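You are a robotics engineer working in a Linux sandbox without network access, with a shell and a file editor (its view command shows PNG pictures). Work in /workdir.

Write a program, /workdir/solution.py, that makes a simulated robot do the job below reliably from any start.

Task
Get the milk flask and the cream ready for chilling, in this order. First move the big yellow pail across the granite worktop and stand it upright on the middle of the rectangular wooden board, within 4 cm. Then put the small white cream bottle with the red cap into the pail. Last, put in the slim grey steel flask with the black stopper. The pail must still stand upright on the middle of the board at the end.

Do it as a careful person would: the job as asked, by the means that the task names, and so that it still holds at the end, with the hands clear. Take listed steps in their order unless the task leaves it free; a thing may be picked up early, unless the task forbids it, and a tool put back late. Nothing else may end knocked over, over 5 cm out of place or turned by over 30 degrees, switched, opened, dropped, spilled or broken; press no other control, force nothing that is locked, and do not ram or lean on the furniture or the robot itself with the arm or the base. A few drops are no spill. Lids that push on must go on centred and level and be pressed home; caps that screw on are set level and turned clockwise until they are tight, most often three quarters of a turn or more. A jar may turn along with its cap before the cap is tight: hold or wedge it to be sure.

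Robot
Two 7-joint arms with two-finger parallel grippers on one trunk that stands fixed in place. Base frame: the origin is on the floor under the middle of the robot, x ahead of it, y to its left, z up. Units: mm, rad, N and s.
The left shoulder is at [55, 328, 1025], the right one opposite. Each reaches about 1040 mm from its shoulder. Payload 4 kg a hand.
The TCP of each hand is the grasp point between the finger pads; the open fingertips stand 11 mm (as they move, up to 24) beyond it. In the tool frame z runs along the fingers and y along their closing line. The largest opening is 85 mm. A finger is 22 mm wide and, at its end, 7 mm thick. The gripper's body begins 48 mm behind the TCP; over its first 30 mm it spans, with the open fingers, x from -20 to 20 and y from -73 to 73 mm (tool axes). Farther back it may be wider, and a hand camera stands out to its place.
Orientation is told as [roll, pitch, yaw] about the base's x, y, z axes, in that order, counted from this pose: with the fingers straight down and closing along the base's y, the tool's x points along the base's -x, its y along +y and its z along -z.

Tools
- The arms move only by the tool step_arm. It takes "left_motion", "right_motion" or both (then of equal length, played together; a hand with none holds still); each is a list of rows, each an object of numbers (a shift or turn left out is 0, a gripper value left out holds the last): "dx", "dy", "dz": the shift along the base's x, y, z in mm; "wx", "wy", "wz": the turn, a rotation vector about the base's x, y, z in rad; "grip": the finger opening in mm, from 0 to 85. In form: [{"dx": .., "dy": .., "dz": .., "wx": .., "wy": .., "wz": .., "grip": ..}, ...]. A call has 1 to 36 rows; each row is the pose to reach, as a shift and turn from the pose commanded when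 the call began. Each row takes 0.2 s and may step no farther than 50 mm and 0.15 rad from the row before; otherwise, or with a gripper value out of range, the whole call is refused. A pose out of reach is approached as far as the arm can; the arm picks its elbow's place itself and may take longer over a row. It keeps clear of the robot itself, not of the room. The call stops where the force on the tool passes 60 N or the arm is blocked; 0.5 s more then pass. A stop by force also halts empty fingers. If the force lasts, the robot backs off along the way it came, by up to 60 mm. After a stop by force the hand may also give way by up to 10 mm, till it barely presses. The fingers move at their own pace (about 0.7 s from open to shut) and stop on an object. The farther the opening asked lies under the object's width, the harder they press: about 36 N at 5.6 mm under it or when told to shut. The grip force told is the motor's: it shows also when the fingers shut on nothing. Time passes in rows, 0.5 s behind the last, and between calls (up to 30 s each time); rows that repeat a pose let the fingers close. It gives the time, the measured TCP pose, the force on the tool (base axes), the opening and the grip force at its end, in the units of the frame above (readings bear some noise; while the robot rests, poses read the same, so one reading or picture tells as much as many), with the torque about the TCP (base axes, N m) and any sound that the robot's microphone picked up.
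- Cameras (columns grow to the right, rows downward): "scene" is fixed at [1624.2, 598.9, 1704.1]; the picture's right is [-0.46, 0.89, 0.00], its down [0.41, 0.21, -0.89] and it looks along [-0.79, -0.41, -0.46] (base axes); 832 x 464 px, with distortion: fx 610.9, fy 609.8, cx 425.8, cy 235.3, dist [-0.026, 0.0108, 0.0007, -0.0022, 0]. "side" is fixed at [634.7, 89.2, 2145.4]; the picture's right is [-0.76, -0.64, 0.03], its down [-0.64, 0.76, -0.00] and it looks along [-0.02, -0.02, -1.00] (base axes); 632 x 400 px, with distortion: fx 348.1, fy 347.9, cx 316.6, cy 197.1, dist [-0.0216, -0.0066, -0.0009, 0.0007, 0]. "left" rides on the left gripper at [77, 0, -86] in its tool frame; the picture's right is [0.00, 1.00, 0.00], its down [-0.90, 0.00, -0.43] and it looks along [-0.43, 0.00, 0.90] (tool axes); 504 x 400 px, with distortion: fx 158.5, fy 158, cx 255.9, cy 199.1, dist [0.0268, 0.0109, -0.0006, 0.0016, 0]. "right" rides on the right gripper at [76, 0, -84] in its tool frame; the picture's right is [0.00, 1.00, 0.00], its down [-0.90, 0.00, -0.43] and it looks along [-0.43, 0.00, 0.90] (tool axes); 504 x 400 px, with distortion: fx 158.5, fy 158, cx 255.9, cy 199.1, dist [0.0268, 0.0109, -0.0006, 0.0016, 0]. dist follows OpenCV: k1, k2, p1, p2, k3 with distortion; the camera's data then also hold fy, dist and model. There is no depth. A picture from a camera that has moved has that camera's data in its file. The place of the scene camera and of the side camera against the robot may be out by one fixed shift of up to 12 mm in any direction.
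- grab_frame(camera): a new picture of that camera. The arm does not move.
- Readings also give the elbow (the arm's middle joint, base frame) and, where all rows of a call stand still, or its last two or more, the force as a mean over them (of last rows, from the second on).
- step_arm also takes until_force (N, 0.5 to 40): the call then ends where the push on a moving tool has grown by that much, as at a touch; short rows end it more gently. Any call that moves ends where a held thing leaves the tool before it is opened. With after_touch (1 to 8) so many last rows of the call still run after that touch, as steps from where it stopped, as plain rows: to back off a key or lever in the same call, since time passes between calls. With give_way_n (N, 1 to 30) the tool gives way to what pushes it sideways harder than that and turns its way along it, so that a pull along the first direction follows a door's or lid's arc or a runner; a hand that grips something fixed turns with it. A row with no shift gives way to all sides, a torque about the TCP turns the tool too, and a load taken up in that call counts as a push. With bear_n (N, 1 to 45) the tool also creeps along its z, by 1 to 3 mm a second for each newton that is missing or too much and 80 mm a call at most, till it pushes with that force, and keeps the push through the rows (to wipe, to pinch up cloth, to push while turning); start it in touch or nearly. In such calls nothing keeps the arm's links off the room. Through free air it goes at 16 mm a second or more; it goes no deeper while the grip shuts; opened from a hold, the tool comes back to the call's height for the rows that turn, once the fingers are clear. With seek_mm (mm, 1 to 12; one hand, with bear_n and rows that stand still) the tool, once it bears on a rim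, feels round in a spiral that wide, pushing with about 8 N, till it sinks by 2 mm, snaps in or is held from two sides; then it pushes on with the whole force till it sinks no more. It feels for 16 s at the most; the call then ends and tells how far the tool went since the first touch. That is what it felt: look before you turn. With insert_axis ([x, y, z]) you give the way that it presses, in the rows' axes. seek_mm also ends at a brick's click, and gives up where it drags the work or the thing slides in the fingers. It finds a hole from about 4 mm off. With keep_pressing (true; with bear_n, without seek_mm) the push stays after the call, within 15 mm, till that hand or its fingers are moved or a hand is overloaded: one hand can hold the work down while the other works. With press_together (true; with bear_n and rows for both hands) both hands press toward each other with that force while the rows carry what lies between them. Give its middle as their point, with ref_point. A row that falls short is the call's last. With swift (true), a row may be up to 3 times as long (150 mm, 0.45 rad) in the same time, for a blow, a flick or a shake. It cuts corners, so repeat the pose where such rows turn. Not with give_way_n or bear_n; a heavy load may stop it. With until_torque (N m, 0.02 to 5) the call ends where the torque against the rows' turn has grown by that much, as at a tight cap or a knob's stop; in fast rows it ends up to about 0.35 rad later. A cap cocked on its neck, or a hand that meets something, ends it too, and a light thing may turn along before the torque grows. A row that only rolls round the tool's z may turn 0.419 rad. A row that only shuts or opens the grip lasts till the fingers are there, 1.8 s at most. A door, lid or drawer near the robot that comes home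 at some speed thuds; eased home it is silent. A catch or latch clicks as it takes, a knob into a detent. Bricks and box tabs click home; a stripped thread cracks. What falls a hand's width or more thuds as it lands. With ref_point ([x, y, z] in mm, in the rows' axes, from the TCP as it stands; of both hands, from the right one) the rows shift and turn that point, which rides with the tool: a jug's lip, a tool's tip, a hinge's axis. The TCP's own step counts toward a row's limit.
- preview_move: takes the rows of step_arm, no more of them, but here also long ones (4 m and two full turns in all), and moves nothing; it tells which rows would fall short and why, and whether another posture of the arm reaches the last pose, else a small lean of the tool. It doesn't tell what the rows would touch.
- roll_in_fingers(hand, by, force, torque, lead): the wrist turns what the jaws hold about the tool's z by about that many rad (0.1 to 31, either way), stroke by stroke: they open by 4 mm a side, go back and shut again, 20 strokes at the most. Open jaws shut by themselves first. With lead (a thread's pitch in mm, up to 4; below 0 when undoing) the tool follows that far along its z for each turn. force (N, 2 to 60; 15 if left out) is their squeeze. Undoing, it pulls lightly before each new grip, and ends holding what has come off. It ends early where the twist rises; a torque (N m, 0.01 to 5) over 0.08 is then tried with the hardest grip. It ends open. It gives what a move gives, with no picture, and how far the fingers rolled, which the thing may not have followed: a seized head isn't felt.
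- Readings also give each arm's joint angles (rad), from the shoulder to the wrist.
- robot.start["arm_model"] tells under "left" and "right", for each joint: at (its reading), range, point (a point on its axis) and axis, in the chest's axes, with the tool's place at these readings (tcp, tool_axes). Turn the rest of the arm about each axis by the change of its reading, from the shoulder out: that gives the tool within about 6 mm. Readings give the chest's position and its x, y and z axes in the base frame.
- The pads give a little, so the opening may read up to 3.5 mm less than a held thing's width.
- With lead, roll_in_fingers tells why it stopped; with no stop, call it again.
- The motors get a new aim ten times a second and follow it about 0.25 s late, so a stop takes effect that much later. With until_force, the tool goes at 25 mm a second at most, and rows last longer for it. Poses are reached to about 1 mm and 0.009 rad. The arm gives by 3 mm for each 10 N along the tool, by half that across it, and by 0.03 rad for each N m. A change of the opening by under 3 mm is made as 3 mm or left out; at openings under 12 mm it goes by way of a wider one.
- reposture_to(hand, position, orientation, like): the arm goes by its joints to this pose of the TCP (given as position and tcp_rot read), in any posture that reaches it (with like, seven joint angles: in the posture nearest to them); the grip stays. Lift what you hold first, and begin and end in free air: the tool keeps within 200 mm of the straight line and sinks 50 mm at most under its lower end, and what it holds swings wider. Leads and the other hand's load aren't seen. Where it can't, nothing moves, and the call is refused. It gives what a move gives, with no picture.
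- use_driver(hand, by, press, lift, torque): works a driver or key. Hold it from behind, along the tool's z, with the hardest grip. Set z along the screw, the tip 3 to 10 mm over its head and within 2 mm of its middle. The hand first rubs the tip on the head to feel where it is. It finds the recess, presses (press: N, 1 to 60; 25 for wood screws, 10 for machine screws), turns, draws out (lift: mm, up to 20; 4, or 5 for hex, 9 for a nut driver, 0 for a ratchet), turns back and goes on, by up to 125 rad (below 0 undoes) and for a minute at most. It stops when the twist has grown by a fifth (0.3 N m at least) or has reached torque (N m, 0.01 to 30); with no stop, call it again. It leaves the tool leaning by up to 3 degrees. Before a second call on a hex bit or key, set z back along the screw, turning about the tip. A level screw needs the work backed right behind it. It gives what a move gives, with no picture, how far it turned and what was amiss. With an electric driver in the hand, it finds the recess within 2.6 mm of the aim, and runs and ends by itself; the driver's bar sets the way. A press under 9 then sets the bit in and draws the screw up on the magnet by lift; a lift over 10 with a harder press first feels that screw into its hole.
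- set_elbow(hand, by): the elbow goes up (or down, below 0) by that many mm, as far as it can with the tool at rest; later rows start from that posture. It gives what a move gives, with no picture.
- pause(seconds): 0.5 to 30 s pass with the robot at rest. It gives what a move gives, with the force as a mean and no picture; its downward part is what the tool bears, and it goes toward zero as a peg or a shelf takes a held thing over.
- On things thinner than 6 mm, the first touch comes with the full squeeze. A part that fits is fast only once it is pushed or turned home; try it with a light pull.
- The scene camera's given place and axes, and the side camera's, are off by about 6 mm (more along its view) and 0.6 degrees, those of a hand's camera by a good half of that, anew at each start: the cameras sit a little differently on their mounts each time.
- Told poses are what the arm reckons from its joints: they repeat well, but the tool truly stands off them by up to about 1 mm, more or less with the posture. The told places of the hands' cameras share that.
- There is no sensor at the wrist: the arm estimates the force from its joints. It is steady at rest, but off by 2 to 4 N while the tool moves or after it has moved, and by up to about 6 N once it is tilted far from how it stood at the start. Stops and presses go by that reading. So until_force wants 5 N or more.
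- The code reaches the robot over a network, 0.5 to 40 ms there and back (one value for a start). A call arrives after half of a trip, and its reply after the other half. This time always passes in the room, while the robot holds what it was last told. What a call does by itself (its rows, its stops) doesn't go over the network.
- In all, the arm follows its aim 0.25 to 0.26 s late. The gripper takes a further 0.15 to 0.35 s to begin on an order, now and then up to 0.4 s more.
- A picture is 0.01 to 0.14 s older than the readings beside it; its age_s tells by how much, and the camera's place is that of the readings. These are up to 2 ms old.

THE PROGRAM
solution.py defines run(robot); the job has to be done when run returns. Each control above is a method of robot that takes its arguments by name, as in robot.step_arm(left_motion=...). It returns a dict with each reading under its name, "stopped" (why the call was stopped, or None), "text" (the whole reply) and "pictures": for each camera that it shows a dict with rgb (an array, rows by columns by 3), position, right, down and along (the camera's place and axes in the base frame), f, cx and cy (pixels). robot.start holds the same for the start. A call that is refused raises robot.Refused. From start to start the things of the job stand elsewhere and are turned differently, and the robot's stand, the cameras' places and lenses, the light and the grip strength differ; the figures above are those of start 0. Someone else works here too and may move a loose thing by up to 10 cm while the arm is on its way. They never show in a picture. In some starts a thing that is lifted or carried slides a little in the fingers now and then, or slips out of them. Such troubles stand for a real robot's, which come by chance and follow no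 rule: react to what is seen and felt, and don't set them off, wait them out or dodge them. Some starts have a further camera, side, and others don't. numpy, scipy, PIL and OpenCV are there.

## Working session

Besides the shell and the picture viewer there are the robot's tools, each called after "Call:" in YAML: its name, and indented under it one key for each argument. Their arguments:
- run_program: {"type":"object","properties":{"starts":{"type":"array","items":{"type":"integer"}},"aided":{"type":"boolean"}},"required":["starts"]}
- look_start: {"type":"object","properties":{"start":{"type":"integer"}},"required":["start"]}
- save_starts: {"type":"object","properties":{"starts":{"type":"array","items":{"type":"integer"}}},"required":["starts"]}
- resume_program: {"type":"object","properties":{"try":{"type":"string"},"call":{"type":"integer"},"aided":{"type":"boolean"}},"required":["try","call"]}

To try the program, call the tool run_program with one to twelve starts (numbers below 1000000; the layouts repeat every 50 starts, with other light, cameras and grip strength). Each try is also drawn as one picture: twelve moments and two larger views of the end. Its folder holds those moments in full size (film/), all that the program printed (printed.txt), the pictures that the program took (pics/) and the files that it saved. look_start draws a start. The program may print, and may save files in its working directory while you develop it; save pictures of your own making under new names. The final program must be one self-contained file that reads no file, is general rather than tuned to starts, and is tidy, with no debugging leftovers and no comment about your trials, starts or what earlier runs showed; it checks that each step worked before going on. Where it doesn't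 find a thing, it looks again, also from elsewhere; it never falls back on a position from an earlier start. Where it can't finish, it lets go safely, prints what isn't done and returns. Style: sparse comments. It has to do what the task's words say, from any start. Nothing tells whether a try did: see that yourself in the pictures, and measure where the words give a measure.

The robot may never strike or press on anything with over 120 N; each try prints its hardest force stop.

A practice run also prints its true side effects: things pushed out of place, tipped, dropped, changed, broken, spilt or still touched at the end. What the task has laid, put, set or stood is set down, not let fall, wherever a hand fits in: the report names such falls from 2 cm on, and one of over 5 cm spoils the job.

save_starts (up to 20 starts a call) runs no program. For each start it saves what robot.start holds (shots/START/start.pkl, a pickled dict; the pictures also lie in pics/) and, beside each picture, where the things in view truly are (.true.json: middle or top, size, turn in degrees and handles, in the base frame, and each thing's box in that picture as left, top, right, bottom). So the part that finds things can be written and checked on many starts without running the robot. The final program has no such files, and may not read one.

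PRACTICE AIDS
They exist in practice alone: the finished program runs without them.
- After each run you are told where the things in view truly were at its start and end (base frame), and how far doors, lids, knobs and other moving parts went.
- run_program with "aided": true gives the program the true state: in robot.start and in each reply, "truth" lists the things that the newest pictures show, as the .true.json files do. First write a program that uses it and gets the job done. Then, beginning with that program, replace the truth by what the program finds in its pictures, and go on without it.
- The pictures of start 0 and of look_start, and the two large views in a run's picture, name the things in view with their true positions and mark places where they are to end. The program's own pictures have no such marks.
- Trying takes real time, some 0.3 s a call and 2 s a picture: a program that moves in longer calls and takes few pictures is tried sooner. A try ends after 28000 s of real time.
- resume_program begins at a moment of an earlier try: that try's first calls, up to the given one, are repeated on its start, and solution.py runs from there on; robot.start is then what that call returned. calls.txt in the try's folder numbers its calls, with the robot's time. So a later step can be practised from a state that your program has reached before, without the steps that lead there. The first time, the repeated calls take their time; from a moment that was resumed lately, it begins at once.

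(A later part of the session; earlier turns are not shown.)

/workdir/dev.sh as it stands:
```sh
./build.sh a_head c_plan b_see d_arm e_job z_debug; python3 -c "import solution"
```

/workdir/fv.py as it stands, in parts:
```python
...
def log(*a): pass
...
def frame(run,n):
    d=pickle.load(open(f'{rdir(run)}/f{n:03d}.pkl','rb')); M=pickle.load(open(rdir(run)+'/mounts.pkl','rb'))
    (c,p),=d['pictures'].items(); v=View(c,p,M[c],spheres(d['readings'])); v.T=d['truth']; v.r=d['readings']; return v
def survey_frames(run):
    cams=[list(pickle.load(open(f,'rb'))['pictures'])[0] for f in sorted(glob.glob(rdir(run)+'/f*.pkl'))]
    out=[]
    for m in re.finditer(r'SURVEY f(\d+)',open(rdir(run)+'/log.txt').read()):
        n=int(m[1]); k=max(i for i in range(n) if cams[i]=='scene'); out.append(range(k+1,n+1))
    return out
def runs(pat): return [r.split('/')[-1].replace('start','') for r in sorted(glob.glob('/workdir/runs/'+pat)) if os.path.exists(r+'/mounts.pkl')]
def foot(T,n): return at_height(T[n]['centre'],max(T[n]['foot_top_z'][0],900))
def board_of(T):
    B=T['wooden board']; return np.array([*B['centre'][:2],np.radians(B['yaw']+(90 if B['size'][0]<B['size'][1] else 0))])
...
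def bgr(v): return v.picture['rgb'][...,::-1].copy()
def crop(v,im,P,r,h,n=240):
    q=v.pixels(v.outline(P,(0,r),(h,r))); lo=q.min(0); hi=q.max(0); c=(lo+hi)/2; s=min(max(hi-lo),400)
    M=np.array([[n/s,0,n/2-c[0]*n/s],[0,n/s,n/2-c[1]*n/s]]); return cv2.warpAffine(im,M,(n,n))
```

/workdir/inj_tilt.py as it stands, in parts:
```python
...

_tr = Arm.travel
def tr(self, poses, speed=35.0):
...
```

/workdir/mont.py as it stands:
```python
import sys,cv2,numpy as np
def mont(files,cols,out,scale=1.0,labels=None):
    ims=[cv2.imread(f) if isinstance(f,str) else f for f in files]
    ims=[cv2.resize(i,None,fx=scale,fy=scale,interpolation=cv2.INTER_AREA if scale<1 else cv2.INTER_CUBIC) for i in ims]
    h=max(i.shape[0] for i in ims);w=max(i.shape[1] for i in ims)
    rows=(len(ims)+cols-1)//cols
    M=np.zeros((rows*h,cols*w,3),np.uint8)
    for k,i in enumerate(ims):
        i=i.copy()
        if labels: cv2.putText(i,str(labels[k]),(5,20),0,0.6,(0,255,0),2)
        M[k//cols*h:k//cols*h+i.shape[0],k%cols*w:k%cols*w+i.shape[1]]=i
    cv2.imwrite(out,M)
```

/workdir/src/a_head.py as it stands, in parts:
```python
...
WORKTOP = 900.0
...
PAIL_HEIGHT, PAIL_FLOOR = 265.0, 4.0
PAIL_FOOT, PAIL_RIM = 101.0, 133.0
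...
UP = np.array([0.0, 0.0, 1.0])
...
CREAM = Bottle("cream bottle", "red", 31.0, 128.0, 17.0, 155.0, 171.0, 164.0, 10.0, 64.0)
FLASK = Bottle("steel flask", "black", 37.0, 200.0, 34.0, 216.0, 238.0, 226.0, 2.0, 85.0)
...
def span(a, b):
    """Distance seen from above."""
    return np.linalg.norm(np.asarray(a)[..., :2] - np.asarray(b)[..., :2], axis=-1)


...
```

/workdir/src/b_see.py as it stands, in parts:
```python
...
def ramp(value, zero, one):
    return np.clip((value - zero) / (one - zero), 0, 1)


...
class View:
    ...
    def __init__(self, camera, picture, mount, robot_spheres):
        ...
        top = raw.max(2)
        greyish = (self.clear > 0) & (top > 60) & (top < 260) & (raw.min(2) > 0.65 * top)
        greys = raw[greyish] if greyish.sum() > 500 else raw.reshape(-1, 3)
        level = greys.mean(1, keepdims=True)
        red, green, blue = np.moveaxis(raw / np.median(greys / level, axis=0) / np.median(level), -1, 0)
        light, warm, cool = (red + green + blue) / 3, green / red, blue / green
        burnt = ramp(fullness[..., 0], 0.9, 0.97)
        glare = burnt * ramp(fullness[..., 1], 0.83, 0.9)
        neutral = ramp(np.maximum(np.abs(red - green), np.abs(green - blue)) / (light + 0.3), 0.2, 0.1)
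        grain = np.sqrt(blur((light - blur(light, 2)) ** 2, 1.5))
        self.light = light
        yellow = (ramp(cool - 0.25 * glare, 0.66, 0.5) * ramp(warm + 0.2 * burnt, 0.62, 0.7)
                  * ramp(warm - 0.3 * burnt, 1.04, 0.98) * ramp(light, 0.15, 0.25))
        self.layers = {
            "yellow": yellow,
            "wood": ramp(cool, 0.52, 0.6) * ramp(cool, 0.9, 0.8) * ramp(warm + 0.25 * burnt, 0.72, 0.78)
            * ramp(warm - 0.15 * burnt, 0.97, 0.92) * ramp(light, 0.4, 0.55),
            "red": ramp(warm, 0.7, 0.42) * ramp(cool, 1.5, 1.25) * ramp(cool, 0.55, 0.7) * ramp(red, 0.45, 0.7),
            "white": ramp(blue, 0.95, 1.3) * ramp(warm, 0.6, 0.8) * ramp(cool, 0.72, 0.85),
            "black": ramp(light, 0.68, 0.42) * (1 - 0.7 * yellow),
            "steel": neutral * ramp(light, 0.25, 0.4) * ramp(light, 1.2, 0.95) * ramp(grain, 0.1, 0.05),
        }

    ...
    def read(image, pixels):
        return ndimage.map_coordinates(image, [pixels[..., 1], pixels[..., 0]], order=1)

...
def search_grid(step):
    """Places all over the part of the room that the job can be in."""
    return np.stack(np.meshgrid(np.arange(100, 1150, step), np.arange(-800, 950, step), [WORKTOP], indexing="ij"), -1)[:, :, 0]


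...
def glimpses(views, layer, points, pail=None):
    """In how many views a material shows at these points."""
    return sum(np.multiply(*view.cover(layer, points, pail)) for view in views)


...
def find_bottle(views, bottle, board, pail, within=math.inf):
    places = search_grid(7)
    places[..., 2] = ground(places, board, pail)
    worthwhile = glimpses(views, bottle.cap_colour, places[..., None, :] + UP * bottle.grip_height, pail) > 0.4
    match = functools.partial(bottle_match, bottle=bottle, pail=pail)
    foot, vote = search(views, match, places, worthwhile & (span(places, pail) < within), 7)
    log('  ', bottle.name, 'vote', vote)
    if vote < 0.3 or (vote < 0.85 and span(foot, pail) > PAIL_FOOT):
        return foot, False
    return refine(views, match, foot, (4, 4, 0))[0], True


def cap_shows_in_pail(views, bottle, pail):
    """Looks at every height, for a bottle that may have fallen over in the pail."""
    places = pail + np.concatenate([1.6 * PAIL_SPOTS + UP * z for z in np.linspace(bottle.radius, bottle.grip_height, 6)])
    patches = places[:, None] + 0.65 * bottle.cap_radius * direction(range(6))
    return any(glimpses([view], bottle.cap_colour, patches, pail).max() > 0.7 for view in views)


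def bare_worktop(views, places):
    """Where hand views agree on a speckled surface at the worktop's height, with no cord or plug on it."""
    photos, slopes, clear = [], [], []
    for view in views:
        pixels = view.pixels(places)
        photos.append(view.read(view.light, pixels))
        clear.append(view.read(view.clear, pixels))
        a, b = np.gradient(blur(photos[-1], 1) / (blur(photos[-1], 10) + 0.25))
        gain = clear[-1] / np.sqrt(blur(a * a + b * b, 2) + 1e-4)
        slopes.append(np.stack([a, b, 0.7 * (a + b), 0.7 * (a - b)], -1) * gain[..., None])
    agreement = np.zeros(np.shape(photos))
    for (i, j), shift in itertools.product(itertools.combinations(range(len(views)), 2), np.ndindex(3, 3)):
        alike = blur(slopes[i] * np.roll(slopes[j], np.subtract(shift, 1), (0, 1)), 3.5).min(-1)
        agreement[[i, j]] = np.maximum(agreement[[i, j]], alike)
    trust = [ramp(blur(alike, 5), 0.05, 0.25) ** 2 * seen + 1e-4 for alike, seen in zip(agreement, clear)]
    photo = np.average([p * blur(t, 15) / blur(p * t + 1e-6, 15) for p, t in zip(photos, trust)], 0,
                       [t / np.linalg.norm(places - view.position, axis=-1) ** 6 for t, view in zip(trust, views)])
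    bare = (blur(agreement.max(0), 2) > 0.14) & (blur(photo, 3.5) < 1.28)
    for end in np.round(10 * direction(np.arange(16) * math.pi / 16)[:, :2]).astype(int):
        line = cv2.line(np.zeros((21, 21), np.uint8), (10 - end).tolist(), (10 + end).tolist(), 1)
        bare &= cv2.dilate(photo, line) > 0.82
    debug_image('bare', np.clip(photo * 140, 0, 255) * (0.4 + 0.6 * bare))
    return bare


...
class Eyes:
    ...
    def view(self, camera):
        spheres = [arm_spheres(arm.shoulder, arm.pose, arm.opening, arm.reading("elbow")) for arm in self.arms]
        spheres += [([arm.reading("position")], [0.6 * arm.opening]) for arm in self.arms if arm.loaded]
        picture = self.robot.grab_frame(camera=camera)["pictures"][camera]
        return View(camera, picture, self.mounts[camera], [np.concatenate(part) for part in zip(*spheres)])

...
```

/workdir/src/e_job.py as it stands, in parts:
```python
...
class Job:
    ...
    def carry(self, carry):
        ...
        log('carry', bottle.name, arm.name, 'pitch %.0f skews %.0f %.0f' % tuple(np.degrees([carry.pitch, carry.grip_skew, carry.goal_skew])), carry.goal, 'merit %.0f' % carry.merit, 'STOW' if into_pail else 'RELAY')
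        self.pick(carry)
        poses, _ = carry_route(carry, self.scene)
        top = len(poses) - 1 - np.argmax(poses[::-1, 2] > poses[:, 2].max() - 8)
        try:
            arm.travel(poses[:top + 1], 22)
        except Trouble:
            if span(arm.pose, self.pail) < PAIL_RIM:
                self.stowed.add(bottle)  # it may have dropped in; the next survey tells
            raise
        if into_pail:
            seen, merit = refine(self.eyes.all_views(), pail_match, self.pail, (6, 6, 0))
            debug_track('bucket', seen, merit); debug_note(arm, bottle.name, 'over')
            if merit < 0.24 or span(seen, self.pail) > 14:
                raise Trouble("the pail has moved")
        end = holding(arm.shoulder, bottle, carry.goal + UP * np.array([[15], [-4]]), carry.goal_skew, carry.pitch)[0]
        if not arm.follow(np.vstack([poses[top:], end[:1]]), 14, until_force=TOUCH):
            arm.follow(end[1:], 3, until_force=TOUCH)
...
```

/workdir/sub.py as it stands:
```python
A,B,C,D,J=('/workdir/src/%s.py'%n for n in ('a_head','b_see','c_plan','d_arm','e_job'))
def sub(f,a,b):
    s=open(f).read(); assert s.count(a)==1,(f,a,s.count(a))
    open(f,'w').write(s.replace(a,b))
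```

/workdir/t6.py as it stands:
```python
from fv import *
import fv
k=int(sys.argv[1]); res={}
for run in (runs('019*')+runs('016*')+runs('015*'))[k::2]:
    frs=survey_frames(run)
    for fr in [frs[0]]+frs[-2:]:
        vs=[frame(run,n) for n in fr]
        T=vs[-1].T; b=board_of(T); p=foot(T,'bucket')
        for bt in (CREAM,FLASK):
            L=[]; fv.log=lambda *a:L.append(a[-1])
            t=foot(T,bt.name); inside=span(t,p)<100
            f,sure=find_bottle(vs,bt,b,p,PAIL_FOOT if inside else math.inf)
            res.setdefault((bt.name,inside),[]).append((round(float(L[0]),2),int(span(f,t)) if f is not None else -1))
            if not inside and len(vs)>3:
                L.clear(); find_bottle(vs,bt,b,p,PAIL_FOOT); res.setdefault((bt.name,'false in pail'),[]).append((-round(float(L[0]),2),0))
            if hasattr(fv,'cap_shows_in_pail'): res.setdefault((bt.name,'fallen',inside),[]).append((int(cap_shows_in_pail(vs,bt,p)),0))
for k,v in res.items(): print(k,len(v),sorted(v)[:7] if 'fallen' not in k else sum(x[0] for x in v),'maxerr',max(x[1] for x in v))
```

Call:
run_program:
  starts: [124,126,128,129]
  aided: true

```text
start 124: the program ran to its end; ended at 342 s after 163 calls; force stops 0; side effects: none; picture: runs/021_start124/film.png
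truly, at the start (base frame, mm): bucket middle [626.0, 359.0, 1032.0], turned -133.0 degrees; wooden board middle [860.0, 138.0, 908.0], turned -151.0 degrees; cream bottle middle [732.0, -97.0, 984.0], turned -30.0 degrees; pail top [626.0, 359.0, 904.0], turned -133.0 degrees; steel flask middle [918.0, -409.0, 1017.0], turned -111.0 degrees; bucket handle middle [529.0, 450.0, 1138.0], turned to 93.0 degrees (shut 93.0, open -93.0); oven temperature knob middle [463.0, -394.0, 792.0], turned to 0.0 degrees (shut 0.0, open 255.0); oven function knob middle [369.0, -494.0, 792.0], turned to 0.0 degrees (shut 0.0, open 120.0); oven timer knob middle [555.0, -296.0, 792.0], turned to 0.0 degrees (shut 0.0, open 240.0); black scarf middle [198.0, 623.0, 946.0], its own corners [[180.0, 804.0, 903.0], [73.0, 632.0, 846.0], [213.0, 503.0, 851.0], [368.0, 612.0, 906.0]], 46% lying open; lid middle [732.0, -97.0, 1063.0], turned -30.0 degrees; front left burner knob middle [276.0, -594.0, 792.0], turned to 0.0 degrees (shut 0.0, open 180.0); bombilla straw middle [648.0, 638.0, 990.0], turned 69.0 degrees
truly, at the end (base frame, mm): bucket middle [862.0, 129.0, 1048.0], turned -149.0 degrees; wooden board middle [860.0, 138.0, 908.0], turned -151.0 degrees; cream bottle middle [839.0, 157.0, 951.0], turned -48.0 degrees; pail top [862.0, 129.0, 920.0], turned -149.0 degrees; steel flask middle [918.0, -409.0, 1017.0], turned -111.0 degrees; bucket handle middle [793.0, 242.0, 1154.0], turned to 93.0 degrees (shut 93.0, open -93.0)
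truly, parts that move: bucket handle turns from 93 (shut) to -93 (open) degrees: 93 at the start, 93 to 93 on the way, 93 at the end; oven temperature knob turns from 0 (shut) to 255 (open) degrees: 0 at the start, 0 to 0 on the way, 0 at the end; oven function knob turns from 0 (shut) to 120 (open) degrees: 0 at the start, 0 to 0 on the way, 0 at the end; oven timer knob turns from 0 (shut) to 240 (open) degrees: 0 at the start, 0 to 0 on the way, 0 at the end; front left burner knob turns from 0 (shut) to 180 (open) degrees: 0 at the start, 0 to 0 on the way, 0 at the end; kettle switch turns from 0 (shut) to 14 (open) degrees: 0 at the start, 0 to 0 on the way, 0 at the end; kettle lid turns from 0 (shut) to 82 (open) degrees: -0 at the start, -0 to -0 on the way, -0 at the end
Looking again: injected.
Looking again: injected drop.
Looking again: the cream bottle is nowhere to be seen standing.
Not done: the steel flask is not in the pail.

start 126: the program ran to its end; ended at 276 s after 143 calls; force stops 0; side effects: none; picture: runs/021_start126/film.png
truly, at the start (base frame, mm): bucket middle [683.0, 301.0, 1032.0], turned -136.0 degrees; wooden board middle [892.0, 113.0, 908.0], turned -136.0 degrees; cream bottle middle [724.0, -261.0, 984.0], turned 36.0 degrees; pail top [683.0, 301.0, 904.0], turned -136.0 degrees; steel flask middle [884.0, -383.0, 1017.0], turned 23.0 degrees; bucket handle middle [591.0, 397.0, 1138.0], turned to 93.0 degrees (shut 93.0, open -93.0); black scarf middle [270.0, 587.0, 946.0], its own corners [[261.0, 769.0, 903.0], [145.0, 603.0, 846.0], [279.0, 466.0, 851.0], [439.0, 567.0, 906.0]], 46% lying open; lid middle [724.0, -261.0, 1063.0], turned 36.0 degrees; oven temperature knob middle [482.0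, -442.0, 792.0], turned to 0.0 degrees (shut 0.0, open 255.0); oven function knob middle [382.0, -538.0, 792.0], turned to 0.0 degrees (shut 0.0, open 120.0); oven timer knob middle [578.0, -349.0, 792.0], turned to 0.0 degrees (shut 0.0, open 240.0); linen cloth middle [381.0, 709.0, 915.0], its own corners [[261.0, 1076.0, 901.0], [32.0, 767.0, 901.0], [456.0, 323.0, 901.0], [720.0, 589.0, 905.0]], 73% lying open; spectacles middle [358.0, 803.0, 982.0], turned -162.0 degrees
truly, at the end (base frame, mm): bucket middle [875.0, 107.0, 1048.0], turned -152.0 degrees; wooden board middle [892.0, 113.0, 908.0], turned -136.0 degrees; cream bottle middle [852.0, 133.0, 950.0], turned -49.0 degrees; pail top [875.0, 107.0, 920.0], turned -152.0 degrees; steel flask middle [884.0, -383.0, 1017.0], turned 23.0 degrees; bucket handle middle [812.0, 224.0, 1154.0], turned to 93.0 degrees (shut 93.0, open -93.0)
truly, parts that move: bucket handle turns from 93 (shut) to -93 (open) degrees: 93 at the start, 93 to 93 on the way, 93 at the end; oven temperature knob turns from 0 (shut) to 255 (open) degrees: 0 at the start, 0 to 0 on the way, 0 at the end; oven function knob turns from 0 (shut) to 120 (open) degrees: 0 at the start, 0 to 0 on the way, 0 at the end; oven timer knob turns from 0 (shut) to 240 (open) degrees: 0 at the start, 0 to 0 on the way, 0 at the end; kettle switch turns from 0 (shut) to 14 (open) degrees: 0 at the start, 0 to 0 on the way, 0 at the end; kettle lid turns from 0 (shut) to 82 (open) degrees: -0 at the start, -0 to -0 on the way, -0 at the end
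Looking again: injected.
Looking again: injected drop.
Looking again: the cream bottle is nowhere to be seen standing.
Not done: the steel flask is not in the pail.

start 128: the program ran to its end; ended at 319 s after 178 calls; force stops 0; side effects: none; picture: runs/021_start128/film.png
truly, at the start (base frame, mm): bucket middle [556.0, 306.0, 1032.0], turned 42.0 degrees; wooden board middle [802.0, 137.0, 908.0], turned -137.0 degrees; cream bottle middle [627.0, -226.0, 984.0], turned -22.0 degrees; pail top [556.0, 306.0, 904.0], turned 42.0 degrees; steel flask middle [834.0, -448.0, 1017.0], turned 20.0 degrees; lid middle [627.0, -226.0, 1063.0], turned -22.0 degrees; bucket handle middle [644.0, 207.0, 1138.0], turned to 93.0 degrees (shut 93.0, open -93.0); oven temperature knob middle [381.0, -411.0, 792.0], turned to 0.0 degrees (shut 0.0, open 255.0); oven timer knob middle [479.0, -319.0, 792.0], turned to 0.0 degrees (shut 0.0, open 240.0); oven function knob middle [280.0, -504.0, 792.0], turned to 0.0 degrees (shut 0.0, open 120.0); black scarf middle [188.0, 623.0, 946.0], its own corners [[183.0, 804.0, 903.0], [64.0, 640.0, 846.0], [195.0, 501.0, 851.0], [357.0, 599.0, 906.0]], 46% lying open; bombilla straw middle [638.0, 605.0, 990.0], turned 65.0 degrees; steel mate cup middle [644.0, 625.0, 945.0], turned -137.0 degrees
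truly, at the end (base frame, mm): bucket middle [808.0, 138.0, 1048.0], turned 41.0 degrees; wooden board middle [802.0, 137.0, 908.0], turned -137.0 degrees; cream bottle middle [846.0, 140.0, 996.0], turned 1.0 degrees; pail top [808.0, 138.0, 920.0], turned 41.0 degrees; steel flask middle [834.0, -448.0, 1017.0], turned 20.0 degrees; steel flask stopper middle [834.0, -448.0, 1127.0], turned 20.0 degrees
truly, parts that move: bucket handle turns from 93 (shut) to -93 (open) degrees: 93 at the start, 93 to 93 on the way, 93 at the end; oven temperature knob turns from 0 (shut) to 255 (open) degrees: 0 at the start, 0 to 0 on the way, 0 at the end; oven timer knob turns from 0 (shut) to 240 (open) degrees: 0 at the start, 0 to 0 on the way, 0 at the end; oven function knob turns from 0 (shut) to 120 (open) degrees: 0 at the start, 0 to 0 on the way, 0 at the end; kettle switch turns from 0 (shut) to 14 (open) degrees: 0 at the start, 0 to 0 on the way, 0 at the end
Looking again: injected.
Looking again: injected drop.
Looking again: the cream bottle has moved.
Looking again: the cream bottle is nowhere to be seen standing.
Not done: the cream bottle is not in the pail; the steel flask is not in the pail.

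start 129: the program ran to its end; ended at 359 s after 198 calls; force stops 0; side effects: none; picture: runs/021_start129/film.png
truly, at the start (base frame, mm): bucket middle [618.0, 330.0, 1032.0], turned -137.0 degrees; wooden board middle [825.0, 140.0, 908.0], turned -137.0 degrees; cream bottle middle [659.0, -195.0, 984.0], turned 57.0 degrees; pail top [618.0, 330.0, 904.0], turned -137.0 degrees; steel flask middle [884.0, -475.0, 1017.0], turned -44.0 degrees; bucket handle middle [528.0, 427.0, 1138.0], turned to 93.0 degrees (shut 93.0, open -93.0); lid middle [659.0, -195.0, 1063.0], turned 57.0 degrees; oven temperature knob middle [407.0, -410.0, 792.0], turned to 0.0 degrees (shut 0.0, open 255.0); oven timer knob middle [505.0, -318.0, 792.0], turned to 0.0 degrees (shut 0.0, open 240.0); black scarf middle [209.0, 622.0, 946.0], its own corners [[202.0, 803.0, 903.0], [84.0, 639.0, 846.0], [216.0, 500.0, 851.0], [378.0, 600.0, 906.0]], 46% lying open; oven function knob middle [306.0, -505.0, 792.0], turned to 0.0 degrees (shut 0.0, open 120.0); bombilla straw middle [659.0, 607.0, 990.0], turned 65.0 degrees
truly, at the end (base frame, mm): bucket middle [823.0, 125.0, 1048.0], turned -149.0 degrees; wooden board middle [825.0, 140.0, 908.0], turned -137.0 degrees; cream bottle middle [862.0, 109.0, 997.0], turned 81.0 degrees; pail top [823.0, 125.0, 920.0], turned -149.0 degrees; steel flask middle [884.0, -475.0, 1017.0], turned -44.0 degrees; bucket handle middle [755.0, 239.0, 1154.0], turned to 93.0 degrees (shut 93.0, open -93.0)
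truly, parts that move: bucket handle turns from 93 (shut) to -93 (open) degrees: 93 at the start, 93 to 93 on the way, 93 at the end; oven temperature knob turns from 0 (shut) to 255 (open) degrees: 0 at the start, 0 to 0 on the way, 0 at the end; oven timer knob turns from 0 (shut) to 240 (open) degrees: 0 at the start, 0 to 0 on the way, 0 at the end; oven function knob turns from 0 (shut) to 120 (open) degrees: 0 at the start, 0 to 0 on the way, 0 at the end; kettle switch turns from 0 (shut) to 14 (open) degrees: 0 at the start, 0 to 0 on the way, 0 at the end; kettle lid turns from 0 (shut) to 82 (open) degrees: -0 at the start, -0 to -0 on the way, -0 at the end
Looking again: the pail has moved.
Looking again: injected.
Looking again: injected drop.
Looking again: the cream bottle has moved.
Looking again: the cream bottle is nowhere to be seen standing.
Not done: the cream bottle is not in the pail; the steel flask is not in the pail.
```

```bash
cd /workdir && for r in 124 126 128 129; do echo == $r; grep -E "cams|SURVEY|haul|TROUBLE|INJ|down|over|track.*buck|carry" runs/021_start$r/log.txt | sed 's/woode.*cream/cream/' | cut -c1-150 | sed -n '/INJECT/,$p' | head -26; done
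```

```text
== 124
INJECT 31 [757.7 229.3 940. ]
TROUBLE injected 96.6
SURVEY f29 t154 off 152 bucke [747. 237.] e[-3.  7.] TILT8 cream [730. -97.] e[-2.  0.] steel [ 915. -410.] e[-3. -1.]
haul left 0.87 1 [ -99. -119.] [858.8 133.8 916. ] spout err -3.92
    track f31 bucke [ 13. -20.] 0.62
    track f32 bucke [ 10. -21.] 0.6
    track f33 bucke [  8. -21.] 0.68
    over [862.0, 133.0, 1090.0] tilt 2 952.0 op 8.4 F [ 1.6 -0.5 -1.7]
  down [-0.7  0.1  1.7]
SURVEY f40 t226 off 9 bucke [856. 132.] e[-3.  0.] cream [731. -97.] e[-1.  0.] steel [ 915. -410.] e[-3. -1.]
carry cream bottle left pitch 49 skews 0 -6 [883.4  84.7 920. ] merit 17 STOW
TROUBLE injected drop 253.4
TROUBLE the cream bottle is nowhere to be seen standing 341.7
== 126
INJECT 21 [799.7 189.4 940. ]
TROUBLE injected 92.8
SURVEY f23 t104 off 115 bucke [805. 184.] e[13.  2.] TILT9 cream [ 723. -263.] e[-1. -2.] steel [ 877. -385.] e[-7. -2.]
haul left 0.87 1 [-107. -127.] [876.6 112.1 916. ] spout err -5.36
    track f25 bucke [ 18. -14.] 0.6
    track f26 bucke [ 21. -13.] 0.51
    track f27 bucke [  9. -18.] 0.47
    over [875.0, 113.0, 1100.0] tilt 3 956.0 op 9.2 F [-2.  -2.9 -4. ]
  down [-0.4  0.7 -3.2]
SURVEY f33 t154 off 23 bucke [870. 108.] e[-2. -2.] cream [ 722. -263.] e[-2. -2.] steel [ 877. -385.] e[-7. -2.]
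carry cream bottle left pitch 47 skews 0 -6 [897.9  60.8 920. ] merit 17 STOW
TROUBLE injected drop 187.2
TROUBLE the cream bottle is nowhere to be seen standing 275.5
== 128
INJECT 11 [710.  201.1 940. ]
TROUBLE injected 85.9
SURVEY f22 t94 off 118 bucke [712. 207.] e[ 22. -12.] TILT8 cream [ 626. -227.] e[-1. -1.] steel [ 833. -448.] e[-1. -0.]
haul left 0.87 -1 [82. 82.] [804.8 135.4 916. ] spout err 5.32
    track f24 bucke [ 16. -15.] 0.87
    track f25 bucke [ 16. -17.] 0.67
    track f26 bucke [ 13. -13.] 0.67
    over [799.0, 134.0, 1105.0] tilt 4 960.0 op 9.6 F [-1.4 -0.1 -4.4]
  down [ 0.2 -1.  -4.4]
SURVEY f32 t138 off 3 bucke [804. 138.] e[ 0. -2.] cream [ 626. -227.] e[-1. -1.] steel [ 833. -449.] e[-1. -1.]
carry cream bottle left pitch 47 skews 0 0 [841.1  97.6 920. ] merit 18 STOW
TROUBLE injected drop 169.2
SURVEY f49 t227 off 4 bucke [808. 136.] e[-0. -2.] cream [ 629. -229.] e[-217. -369.] TILT48 steel [ 831. -450.] e[-3. -2.]
carry cream bottle left pitch 47 skews 0 0 [844.5  95.5 920. ] merit 18 STOW
TROUBLE the cream bottle has moved 244.8
TROUBLE the cream bottle is nowhere to be seen standing 319.5
== 129
INJECT 21 [726.  209.5 940. ]
TROUBLE injected 117.0
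SURVEY f29 t125 off 147 bucke [698. 218.] e[-14.  11.] TILT8 cream [ 658. -195.] e[-1.  0.] steel [ 879. -474.] e[-5.  1.]
haul left 0.87 1 [ -96. -116.] [822.7 131.  916. ] spout err 3.56
    track f32 bucke [ 11. -10.] 0.85
    track f33 bucke [ 11. -10.] 0.83
    track f34 bucke [ 12. -11.] 0.62
    over [822.0, 133.0, 1101.0] tilt 4 956.0 op 8.4 F [-2.1  2.6 -3.9]
  down [-0.4  0.4 -3.8]
SURVEY f40 t174 off 12 bucke [816. 130.] e[-4.  1.] cream [ 658. -194.] e[-1.  1.] steel [ 879. -474.] e[-5.  1.]
carry cream bottle left pitch 47 skews 0 0 [853.1  89.1 920. ] merit 18 STOW
TROUBLE injected drop 204.0
SURVEY f57 t269 off 14 bucke [819. 126.] e[-4.  1.] cream [ 662. -198.] e[-200. -307.] TILT47 steel [ 880. -473.] e[-4.  2.]
carry cream bottle left pitch 47 skews 0 0 [855.9  85.2 920. ] merit 18 STOW
TROUBLE the cream bottle has moved 287.8
TROUBLE the cream bottle is nowhere to be seen standing 359.3
```

```bash
cd /workdir && cat > t1.py <<'E'
from fv import *
ims=[];lab=[]
for run,n0 in (('021_124',45),('021_126',38),('021_128',37),('021_129',45)):
    k=0
    for n in range(n0,n0+12):
        v=frame(run,n)
        if v.camera in('scene','right') or k>=5: continue
        k+=1
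        ims.append(crop(v,bgr(v),foot(v.T,'bucket'),140,265,240)); lab.append(f'{n} {v.camera}')
mont(ims,5,'v/a.png',1,lab)
E
python3 t1.py
```

```text
(no output)
```

View /workdir/v/a.png

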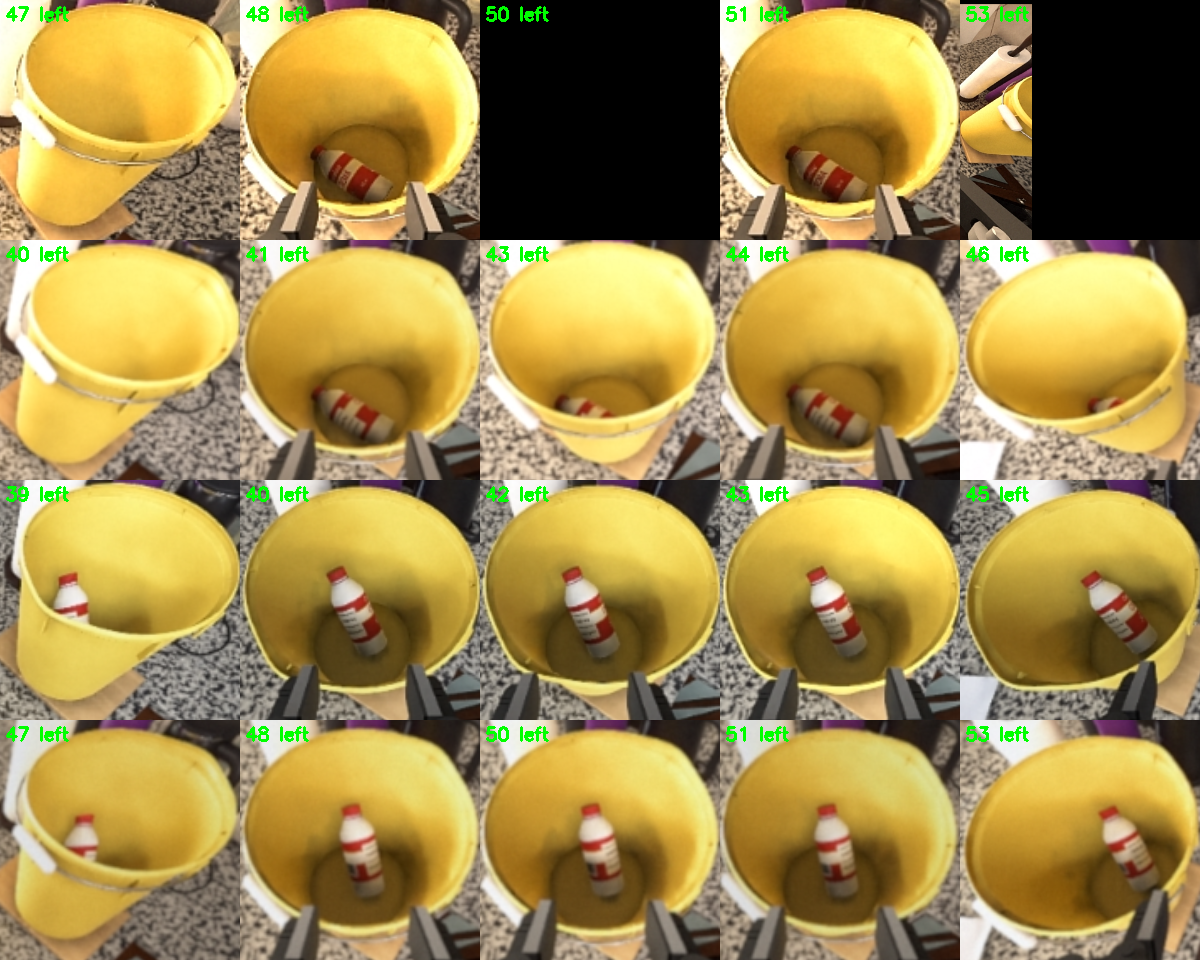

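```bash
cd /workdir && python3 - <<'E'
from sub import *
sub(B,'''            "red": ramp(warm, 0.7, 0.42) * ramp(cool, 1.5, 1.25) * ramp(cool, 0.55, 0.7) * ramp(red, 0.45, 0.7),
''','''            "red": ramp(warm, 0.7, 0.42) * ramp(cool, 1.5, 1.25) * ramp(cool + 0.4 * vivid, 0.55, 0.7)
            * ramp(red + 0.25 * vivid, 0.45, 0.7),
''')
sub(B,'''        neutral = ramp(''','''        vivid = ramp(warm, 0.55, 0.42)
        neutral = ramp(''')
sub(J,'''                self.stowed.add(bottle)  # it may have dropped in; the next survey tells
''','''                self.feet[bottle] = self.pail + UP * PAIL_FLOOR  # it may have dropped in; the next survey tells
                self.stowed.add(bottle)
''')
E
cat > t1.py <<'E'
from fv import *
import fv
for run,n in (('021_124',48),('021_126',41),('021_128',40),('021_129',48)):
    v=frame(run,n); p=foot(v.T,'bucket'); b=board_of(v.T)
    vs=[frame(run,k) for k in range(n-3,n+1)]
    fv.log=lambda *a:print(a[-1],end=' ')
    print(cap_shows_in_pail([v],CREAM,p),cap_shows_in_pail(vs,FLASK,p),find_bottle(vs,CREAM,b,p,PAIL_FOOT),find_bottle(vs,CREAM,b,p))
E
python3 t1.py;  (python3 t6.py 0 > o0.txt & python3 t6.py 1 > o1.txt; wait); echo; sort o0.txt o1.txt | grep -E "cream|fallen"
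```

```text
0.7 0.7 True True (array([781.41, 147.61, 920.  ]), True) (array([781.41, 147.61, 920.  ]), True)
0.5211795302892491 0.5211795302892491 True True (array([799.47, 118.12, 920.  ]), True) (array([799.47, 118.12, 920.  ]), True)
0.16980653334915452 0.16980653334915452 False False (array([772., 131., 920.]), False) (array([772., 131., 920.]), False)
-0.24291419847592732 -0.24291419847592732 False False (array([779., 131., 920.]), False) (array([779., 131., 920.]), False)

('cream bottle', 'fallen', np.False_) 12 0 maxerr 0
('cream bottle', 'fallen', np.False_) 14 0 maxerr 0
('cream bottle', 'fallen', np.True_) 22 22 maxerr 0
('cream bottle', 'fallen', np.True_) 24 24 maxerr 0
('cream bottle', 'false in pail') 6 [(-0.0, 0), (-0.0, 0), (-0.0, 0), (-0.0, 0), (-0.0, 0), (-0.0, 0)] maxerr 0
('cream bottle', 'false in pail') 9 [(-0.0, 0), (-0.0, 0), (-0.0, 0), (-0.0, 0), (-0.0, 0), (-0.0, 0), (-0.0, 0)] maxerr 0
('cream bottle', np.False_) 12 [(1.39, 2), (2.0, 2), (2.02, 2), (2.09, 2), (2.1, 1), (2.1, 2), (2.1, 2)] maxerr 3
('cream bottle', np.False_) 14 [(1.9, 2), (1.93, 1), (2.06, 3), (2.07, 2), (2.07, 2), (2.1, 0), (2.1, 1)] maxerr 3
('cream bottle', np.True_) 22 [(1.37, 0), (1.37, 0), (1.39, 2), (1.39, 2), (1.4, 0), (1.4, 0), (1.58, 1)] maxerr 2
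('cream bottle', np.True_) 24 [(1.18, 1), (1.29, 1), (1.39, 0), (1.39, 0), (1.39, 0), (1.39, 1), (1.4, 0)] maxerr 5
('steel flask', 'fallen', np.False_) 23 0 maxerr 0
('steel flask', 'fallen', np.False_) 24 5 maxerr 0
('steel flask', 'fallen', np.True_) 12 12 maxerr 0
('steel flask', 'fallen', np.True_) 13 13 maxerr 0
```

```bash
cd /workdir && python3 - <<'E'
from sub import *
s=open(B).read()
a=s.index('def cap_shows_in_pail'); b=s.index('def bare_worktop')
s=s[:a]+'''def shows_in_pail(views, bottle, pail):
    """Whether the cap's colour is seen through the pail's mouth, however the bottle lies."""
    grid = search_grid(4) + UP * (pail[2] + PAIL_HEIGHT - WORKTOP)
    mouth = grid[span(grid, pail) < PAIL_FOOT]
    area = max(4 ** 2 * len(mouth) * glimpses([view], bottle.cap_colour, mouth) for view in views if view.on_hand)
    log('   area', area / bottle.cap_radius ** 2)
    return area > 0.6 * bottle.cap_radius ** 2


'''+s[b:]
open(B,'w').write(s)
sub(J,'cap_shows_in_pail','shows_in_pail')
sub(B,'if vote < 0.3 or (vote < 0.85 and span(foot, pail) > PAIL_FOOT):','if vote < 0.85:')
E
cat > t1.py <<'E'
from fv import *
import fv
L=[]; fv.log=lambda *a:L.append(round(float(a[-1]),2)); res={}
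for run,n in (('021_124',48),('021_126',41),('021_128',40),('021_129',48)):
    vs=[frame(run,k) for k in range(n-3,n+1)];p=foot(vs[-1].T,'bucket')
    L.clear(); print(shows_in_pail(vs,CREAM,p),shows_in_pail(vs,FLASK,p),L)
for run in (runs('019*')+runs('016*')):
    for fr in survey_frames(run)[-3:]:
        vs=[frame(run,n) for n in fr]; T=vs[-1].T; p=foot(T,'bucket')
        for bt in (CREAM,FLASK):
            shows_in_pail(vs,bt,p); res.setdefault((bt.name,span(foot(T,bt.name),p)<100),[]).append(L[-1])
for k,v in res.items(): print(k,sorted(v)[:4],sorted(v)[-8:])
E
python3 t1.py
```

```text
True True [1.06, 1.01]
True True [1.07, 1.1]
True True [2.83, 1.98]
True True [2.4, 1.6]
('cream bottle', np.False_) [0.0, 0.0, 0.0, 0.0] [0.0, 0.0, 0.0, 0.0, 0.0, 0.0, 0.0, 0.0]
('steel flask', np.False_) [0.0, 0.0, 0.0, 0.0] [1.56, 1.58, 1.61, 1.7, 1.76, 1.78, 1.8, 1.93]
('cream bottle', np.True_) [1.74, 1.74, 1.76, 1.76] [2.55, 2.65, 2.75, 2.76, 2.83, 2.83, 3.0, 3.05]
('steel flask', np.True_) [3.93, 4.12, 4.25, 4.39] [5.05, 5.16, 5.17, 5.31, 5.31, 5.56, 5.64, 5.7]
```

```bash
cd /workdir && python3 - <<'E'
from sub import *
sub(B,'''    area = max(4 ** 2 * len(mouth) * glimpses([view], bottle.cap_colour, mouth) for view in views if view.on_hand)
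''','''    area = 4 ** 2 * max((glimpses([view], bottle.cap_colour, mouth[:, None]) > 0.5).sum() for view in views if view.on_hand)
''')
E
python3 t1.py
```

```text
True False [1.11, 0.54]
True False [1.05, 0.51]
True True [2.55, 0.76]
True False [2.27, 0.58]
('cream bottle', np.False_) [0.0, 0.0, 0.0, 0.0] [0.0, 0.0, 0.0, 0.0, 0.0, 0.0, 0.0, 0.0]
('steel flask', np.False_) [0.0, 0.0, 0.0, 0.0] [0.48, 0.5, 0.5, 0.51, 0.51, 0.51, 0.6, 0.66]
('cream bottle', np.True_) [1.66, 1.66, 1.66, 1.72] [2.55, 2.6, 2.66, 2.77, 2.77, 2.82, 2.88, 2.93]
('steel flask', np.True_) [2.93, 3.17, 3.18, 3.22] [3.56, 3.61, 3.65, 3.76, 3.86, 3.99, 4.08, 4.48]
```

```bash
cd /workdir && sed -i 's/area > 0.6 \* bottle/area > 0.85 * bottle/' src/b_see.py && ./dev.sh && python3 - <<'E'
s=open('/workdir/inj_tilt.py').read()
open('/workdir/inj_drop.py','w').write('\n'+s[s.index('_tr = Arm'):])
E
cat inj_drop.py >> solution.py
```

```text
(no output)
```

Call:
run_program:
  starts: [130,131,132]
  aided: true

```text
start 130: the program ran to its end; ended at 341 s after 166 calls; force stops 0; side effects: cream was dropped, not set down; cream bottle was let fall 29 cm into its place; picture: runs/022_start130/film.png
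truly, at the start (base frame, mm): bucket middle [621.0, 325.0, 1032.0], turned -135.0 degrees; wooden board middle [833.0, 142.0, 908.0], turned -135.0 degrees; cream bottle middle [723.0, -313.0, 984.0], turned -61.0 degrees; pail top [621.0, 325.0, 904.0], turned -135.0 degrees; steel flask middle [879.0, -415.0, 1017.0], turned 27.0 degrees; bucket handle middle [527.0, 419.0, 1138.0], turned to 93.0 degrees (shut 93.0, open -93.0); oven temperature knob middle [434.0, -421.0, 792.0], turned to 0.0 degrees (shut 0.0, open 255.0); lid middle [723.0, -313.0, 1063.0], turned -61.0 degrees; black scarf middle [202.0, 604.0, 946.0], its own corners [[190.0, 785.0, 903.0], [77.0, 617.0, 846.0], [213.0, 482.0, 851.0], [372.0, 587.0, 906.0]], 46% lying open; oven timer knob middle [528.0, -327.0, 792.0], turned to 0.0 degrees (shut 0.0, open 240.0); oven function knob middle [336.0, -519.0, 792.0], turned to 0.0 degrees (shut 0.0, open 120.0); bombilla straw middle [653.0, 603.0, 990.0], turned 67.0 degrees; steel mate cup middle [657.0, 623.0, 945.0], turned -135.0 degrees
truly, at the end (base frame, mm): bucket middle [849.0, 136.0, 1048.0], turned -157.0 degrees; wooden board middle [833.0, 142.0, 908.0], turned -135.0 degrees; cream bottle middle [862.0, 135.0, 950.0], turned -107.0 degrees; pail top [849.0, 136.0, 920.0], turned -157.0 degrees; steel flask middle [906.0, 181.0, 1087.0], turned 72.0 degrees; bucket handle middle [798.0, 258.0, 1154.0], turned to 93.0 degrees (shut 93.0, open -93.0)
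truly, parts that move: bucket handle turns from 93 (shut) to -93 (open) degrees: 93 at the start, 93 to 93 on the way, 93 at the end; oven temperature knob turns from 0 (shut) to 255 (open) degrees: 0 at the start, 0 to 0 on the way, 0 at the end; oven timer knob turns from 0 (shut) to 240 (open) degrees: 0 at the start, 0 to 0 on the way, 0 at the end; oven function knob turns from 0 (shut) to 120 (open) degrees: 0 at the start, 0 to 0 on the way, 0 at the end; kettle switch turns from 0 (shut) to 14 (open) degrees: 0 at the start, 0 to 0 on the way, 0 at the end; kettle lid turns from 0 (shut) to 82 (open) degrees: -0 at the start, -0 to -0 on the way, -0 at the end
Looking again: injected drop.
Looking again: the steel flask met something on its way down.
Done: the pail stands on the board with the cream and the flask in it.

start 131: the program ran to its end; ended at 309 s after 159 calls; force stops 0; side effects: none; picture: runs/022_start131/film.png
truly, at the start (base frame, mm): bucket middle [650.0, 337.0, 1032.0], turned -135.0 degrees; wooden board middle [896.0, 109.0, 908.0], turned -129.0 degrees; cream bottle middle [713.0, -198.0, 984.0], turned 179.0 degrees; pail top [650.0, 337.0, 904.0], turned -135.0 degrees; steel flask middle [868.0, -361.0, 1017.0], turned 63.0 degrees; bucket handle middle [555.0, 430.0, 1138.0], turned to 93.0 degrees (shut 93.0, open -93.0); oven temperature knob middle [466.0, -411.0, 792.0], turned to 0.0 degrees (shut 0.0, open 255.0); black scarf middle [229.0, 613.0, 946.0], its own corners [[216.0, 794.0, 903.0], [104.0, 625.0, 846.0], [241.0, 492.0, 851.0], [399.0, 597.0, 906.0]], 46% lying open; lid middle [713.0, -198.0, 1063.0], turned 179.0 degrees; oven function knob middle [369.0, -509.0, 792.0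], turned to 0.0 degrees (shut 0.0, open 120.0); oven timer knob middle [560.0, -316.0, 792.0], turned to 0.0 degrees (shut 0.0, open 240.0); front left burner knob middle [273.0, -606.0, 792.0], turned to 0.0 degrees (shut 0.0, open 180.0)
truly, at the end (base frame, mm): bucket middle [880.0, 111.0, 1048.0], turned -175.0 degrees; wooden board middle [896.0, 109.0, 908.0], turned -129.0 degrees; cream bottle middle [858.0, 139.0, 950.0], turned 129.0 degrees; pail top [880.0, 111.0, 920.0], turned -175.0 degrees; steel flask middle [868.0, -361.0, 1017.0], turned 63.0 degrees; steel flask stopper middle [868.0, -361.0, 1127.0], turned 63.0 degrees; bucket handle middle [868.0, 243.0, 1154.0], turned to 93.0 degrees (shut 93.0, open -93.0)
truly, parts that move: bucket handle turns from 93 (shut) to -93 (open) degrees: 93 at the start, 93 to 93 on the way, 93 at the end; oven temperature knob turns from 0 (shut) to 255 (open) degrees: 0 at the start, 0 to 0 on the way, 0 at the end; oven function knob turns from 0 (shut) to 120 (open) degrees: 0 at the start, 0 to 0 on the way, 0 at the end; oven timer knob turns from 0 (shut) to 240 (open) degrees: 0 at the start, 0 to 0 on the way, 0 at the end; front left burner knob turns from 0 (shut) to 180 (open) degrees: 0 at the start, 0 to 0 on the way, 0 at the end; kettle switch turns from 0 (shut) to 14 (open) degrees: 0 at the start, 0 to 0 on the way, 0 at the end; kettle lid turns from 0 (shut) to 82 (open) degrees: -0 at the start, -0 to -0 on the way, -0 at the end
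Looking again: the left hand did not get there (stopped in row 6 (left hand): the held thing left the tool; the commanded pose is now the measured one).
Looking again: the left hand did not get there (stopped in row 6 (left hand): the held thing left the tool; the commanded pose is now the measured one).
Looking again: the left hand did not get there (stopped in row 7 (left hand): the held thing left the tool; the commanded pose is now the measured one).
Looking again: injected drop.
Looking again: there is no way to get at the steel flask.
Not done: the steel flask is not in the pail.

start 132: the program ran to its end; ended at 217 s after 119 calls; force stops 0; side effects: none; picture: runs/022_start132/film.png
truly, at the start (base frame, mm): bucket middle [595.0, 374.0, 1032.0], turned -128.0 degrees; wooden board middle [827.0, 216.0, 908.0], turned -128.0 degrees; cream bottle middle [717.0, -163.0, 984.0], turned -68.0 degrees; pail top [595.0, 374.0, 904.0], turned -128.0 degrees; steel flask middle [877.0, -160.0, 1017.0], turned -41.0 degrees; bucket handle middle [491.0, 456.0, 1138.0], turned to 93.0 degrees (shut 93.0, open -93.0); oven temperature knob middle [494.0, -389.0, 792.0], turned to 0.0 degrees (shut 0.0, open 255.0); oven function knob middle [408.0, -498.0, 792.0], turned to 0.0 degrees (shut 0.0, open 120.0); lid middle [717.0, -163.0, 1063.0], turned -68.0 degrees; oven timer knob middle [577.0, -284.0, 792.0], turned to 0.0 degrees (shut 0.0, open 240.0); black scarf middle [147.0, 603.0, 946.0], its own corners [[113.0, 781.0, 903.0], [21.0, 601.0, 846.0], [172.0, 483.0, 851.0], [317.0, 605.0, 906.0]], 46% lying open; bombilla straw middle [594.0, 654.0, 990.0], turned 74.0 degrees; front left burner knob middle [324.0, -604.0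, 792.0], turned to 0.0 degrees (shut 0.0, open 180.0); steel mate cup middle [596.0, 674.0, 945.0], turned -128.0 degrees
truly, at the end (base frame, mm): bucket middle [831.0, 219.0, 1048.0], turned -138.0 degrees; wooden board middle [827.0, 216.0, 908.0], turned -128.0 degrees; cream bottle middle [828.0, 205.0, 951.0], turned 40.0 degrees; pail top [831.0, 219.0, 920.0], turned -138.0 degrees; steel flask middle [877.0, -160.0, 1017.0], turned -41.0 degrees; bucket handle middle [743.0, 317.0, 1154.0], turned to 93.0 degrees (shut 93.0, open -93.0)
truly, parts that move: bucket handle turns from 93 (shut) to -93 (open) degrees: 93 at the start, 93 to 93 on the way, 93 at the end; oven temperature knob turns from 0 (shut) to 255 (open) degrees: 0 at the start, 0 to 0 on the way, 0 at the end; oven function knob turns from 0 (shut) to 120 (open) degrees: 0 at the start, 0 to 0 on the way, 0 at the end; oven timer knob turns from 0 (shut) to 240 (open) degrees: 0 at the start, 0 to 0 on the way, 0 at the end; front left burner knob turns from 0 (shut) to 180 (open) degrees: 0 at the start, 0 to 0 on the way, 0 at the end; kettle switch turns from 0 (shut) to 14 (open) degrees: 0 at the start, 0 to 0 on the way, 0 at the end; kettle lid turns from 0 (shut) to 82 (open) degrees: -0 at the start, -0 to -0 on the way, -0 at the end
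Looking again: injected drop.
Looking again: the cream bottle is nowhere to be seen standing.
Not done: the steel flask is not in the pail.
```

```bash
cd /workdir && for r in 130 131 132; do echo == $r; grep -E "cams|SURVEY|haul|TROUBLE|INJ|down|area|carry" runs/022_start$r/log.txt | sed 's/woode.*cream/cream/' | cut -c1-170 | sed -n '/injected/,$p' | head -16; done
```

```text
== 130
TROUBLE injected drop 139.0
SURVEY f33 t156 off 12 bucke [844. 136.] e[-4.  2.] cream [809. 138.] e[-81.  15.] TILT44 steel [ 876. -416.] e[-3. -1.]
carry steel flask right pitch 41 skews 0 0 [ 694.3 -192.5  900. ] merit 16 RELAY
  down None [-0.4  0.3  5.5]
SURVEY f45 t209 off 12 bucke [844. 137.] e[-4.  3.] cream [809. 138.] e[-81.  15.] TILT44 steel [ 696. -190.] e[-3.  0.]
carry steel flask left pitch 41 skews 0 0 [892.7 136.7 920. ] merit 18 STOW
  down stopped in row 20 (left hand): the force on the tool changed by as much as was asked; the commanded pose now lies on the row's line, as far along as the tool got [
TROUBLE the steel flask met something on its way down 243.7
   area 1.49
SURVEY f56 t293 off 12 bucke [844. 137.] e[-4.  3.] cream [809. 138.] e[-52.   5.] TILT90 steel [ 696. -188.] e[-2.  1.]
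carry steel flask left pitch 41 skews 0 0 [893.  136.9 920. ] merit 18 STOW
  down stopped in row 21 (left hand): the force on the tool changed by as much as was asked; the commanded pose now lies on the row's line, as far along as the tool got [
   area 1.11
   area 2.99
SURVEY f67 t341 off 13 bucke [845. 138.] e[-4.  2.] cream [810. 139.] e[-52.   4.] TILT90 steel [894. 138.] e[-12. -43.] TILT18
== 131
TROUBLE injected drop 269.0
   area 1.0
SURVEY f59 t289 off 18 bucke [877. 112.] e[-3.  1.] cream [877. 112.] e[ 19. -27.] TILT90 steel [ 867. -362.] e[-1. -1.]
TROUBLE there is no way to get at the steel flask 308.9
== 132
TROUBLE injected drop 130.0
   area 0.39
   area 0.61
   area 0.61
   area 0.61
   area 0.61
   area 0.61
   area 0.61
   area 0.61
   area 0.61
   area 0.61
   area 0.61
   area 0.61
   area 0.61
   area 0.61
TROUBLE the cream bottle is nowhere to be seen standing 216.7
```

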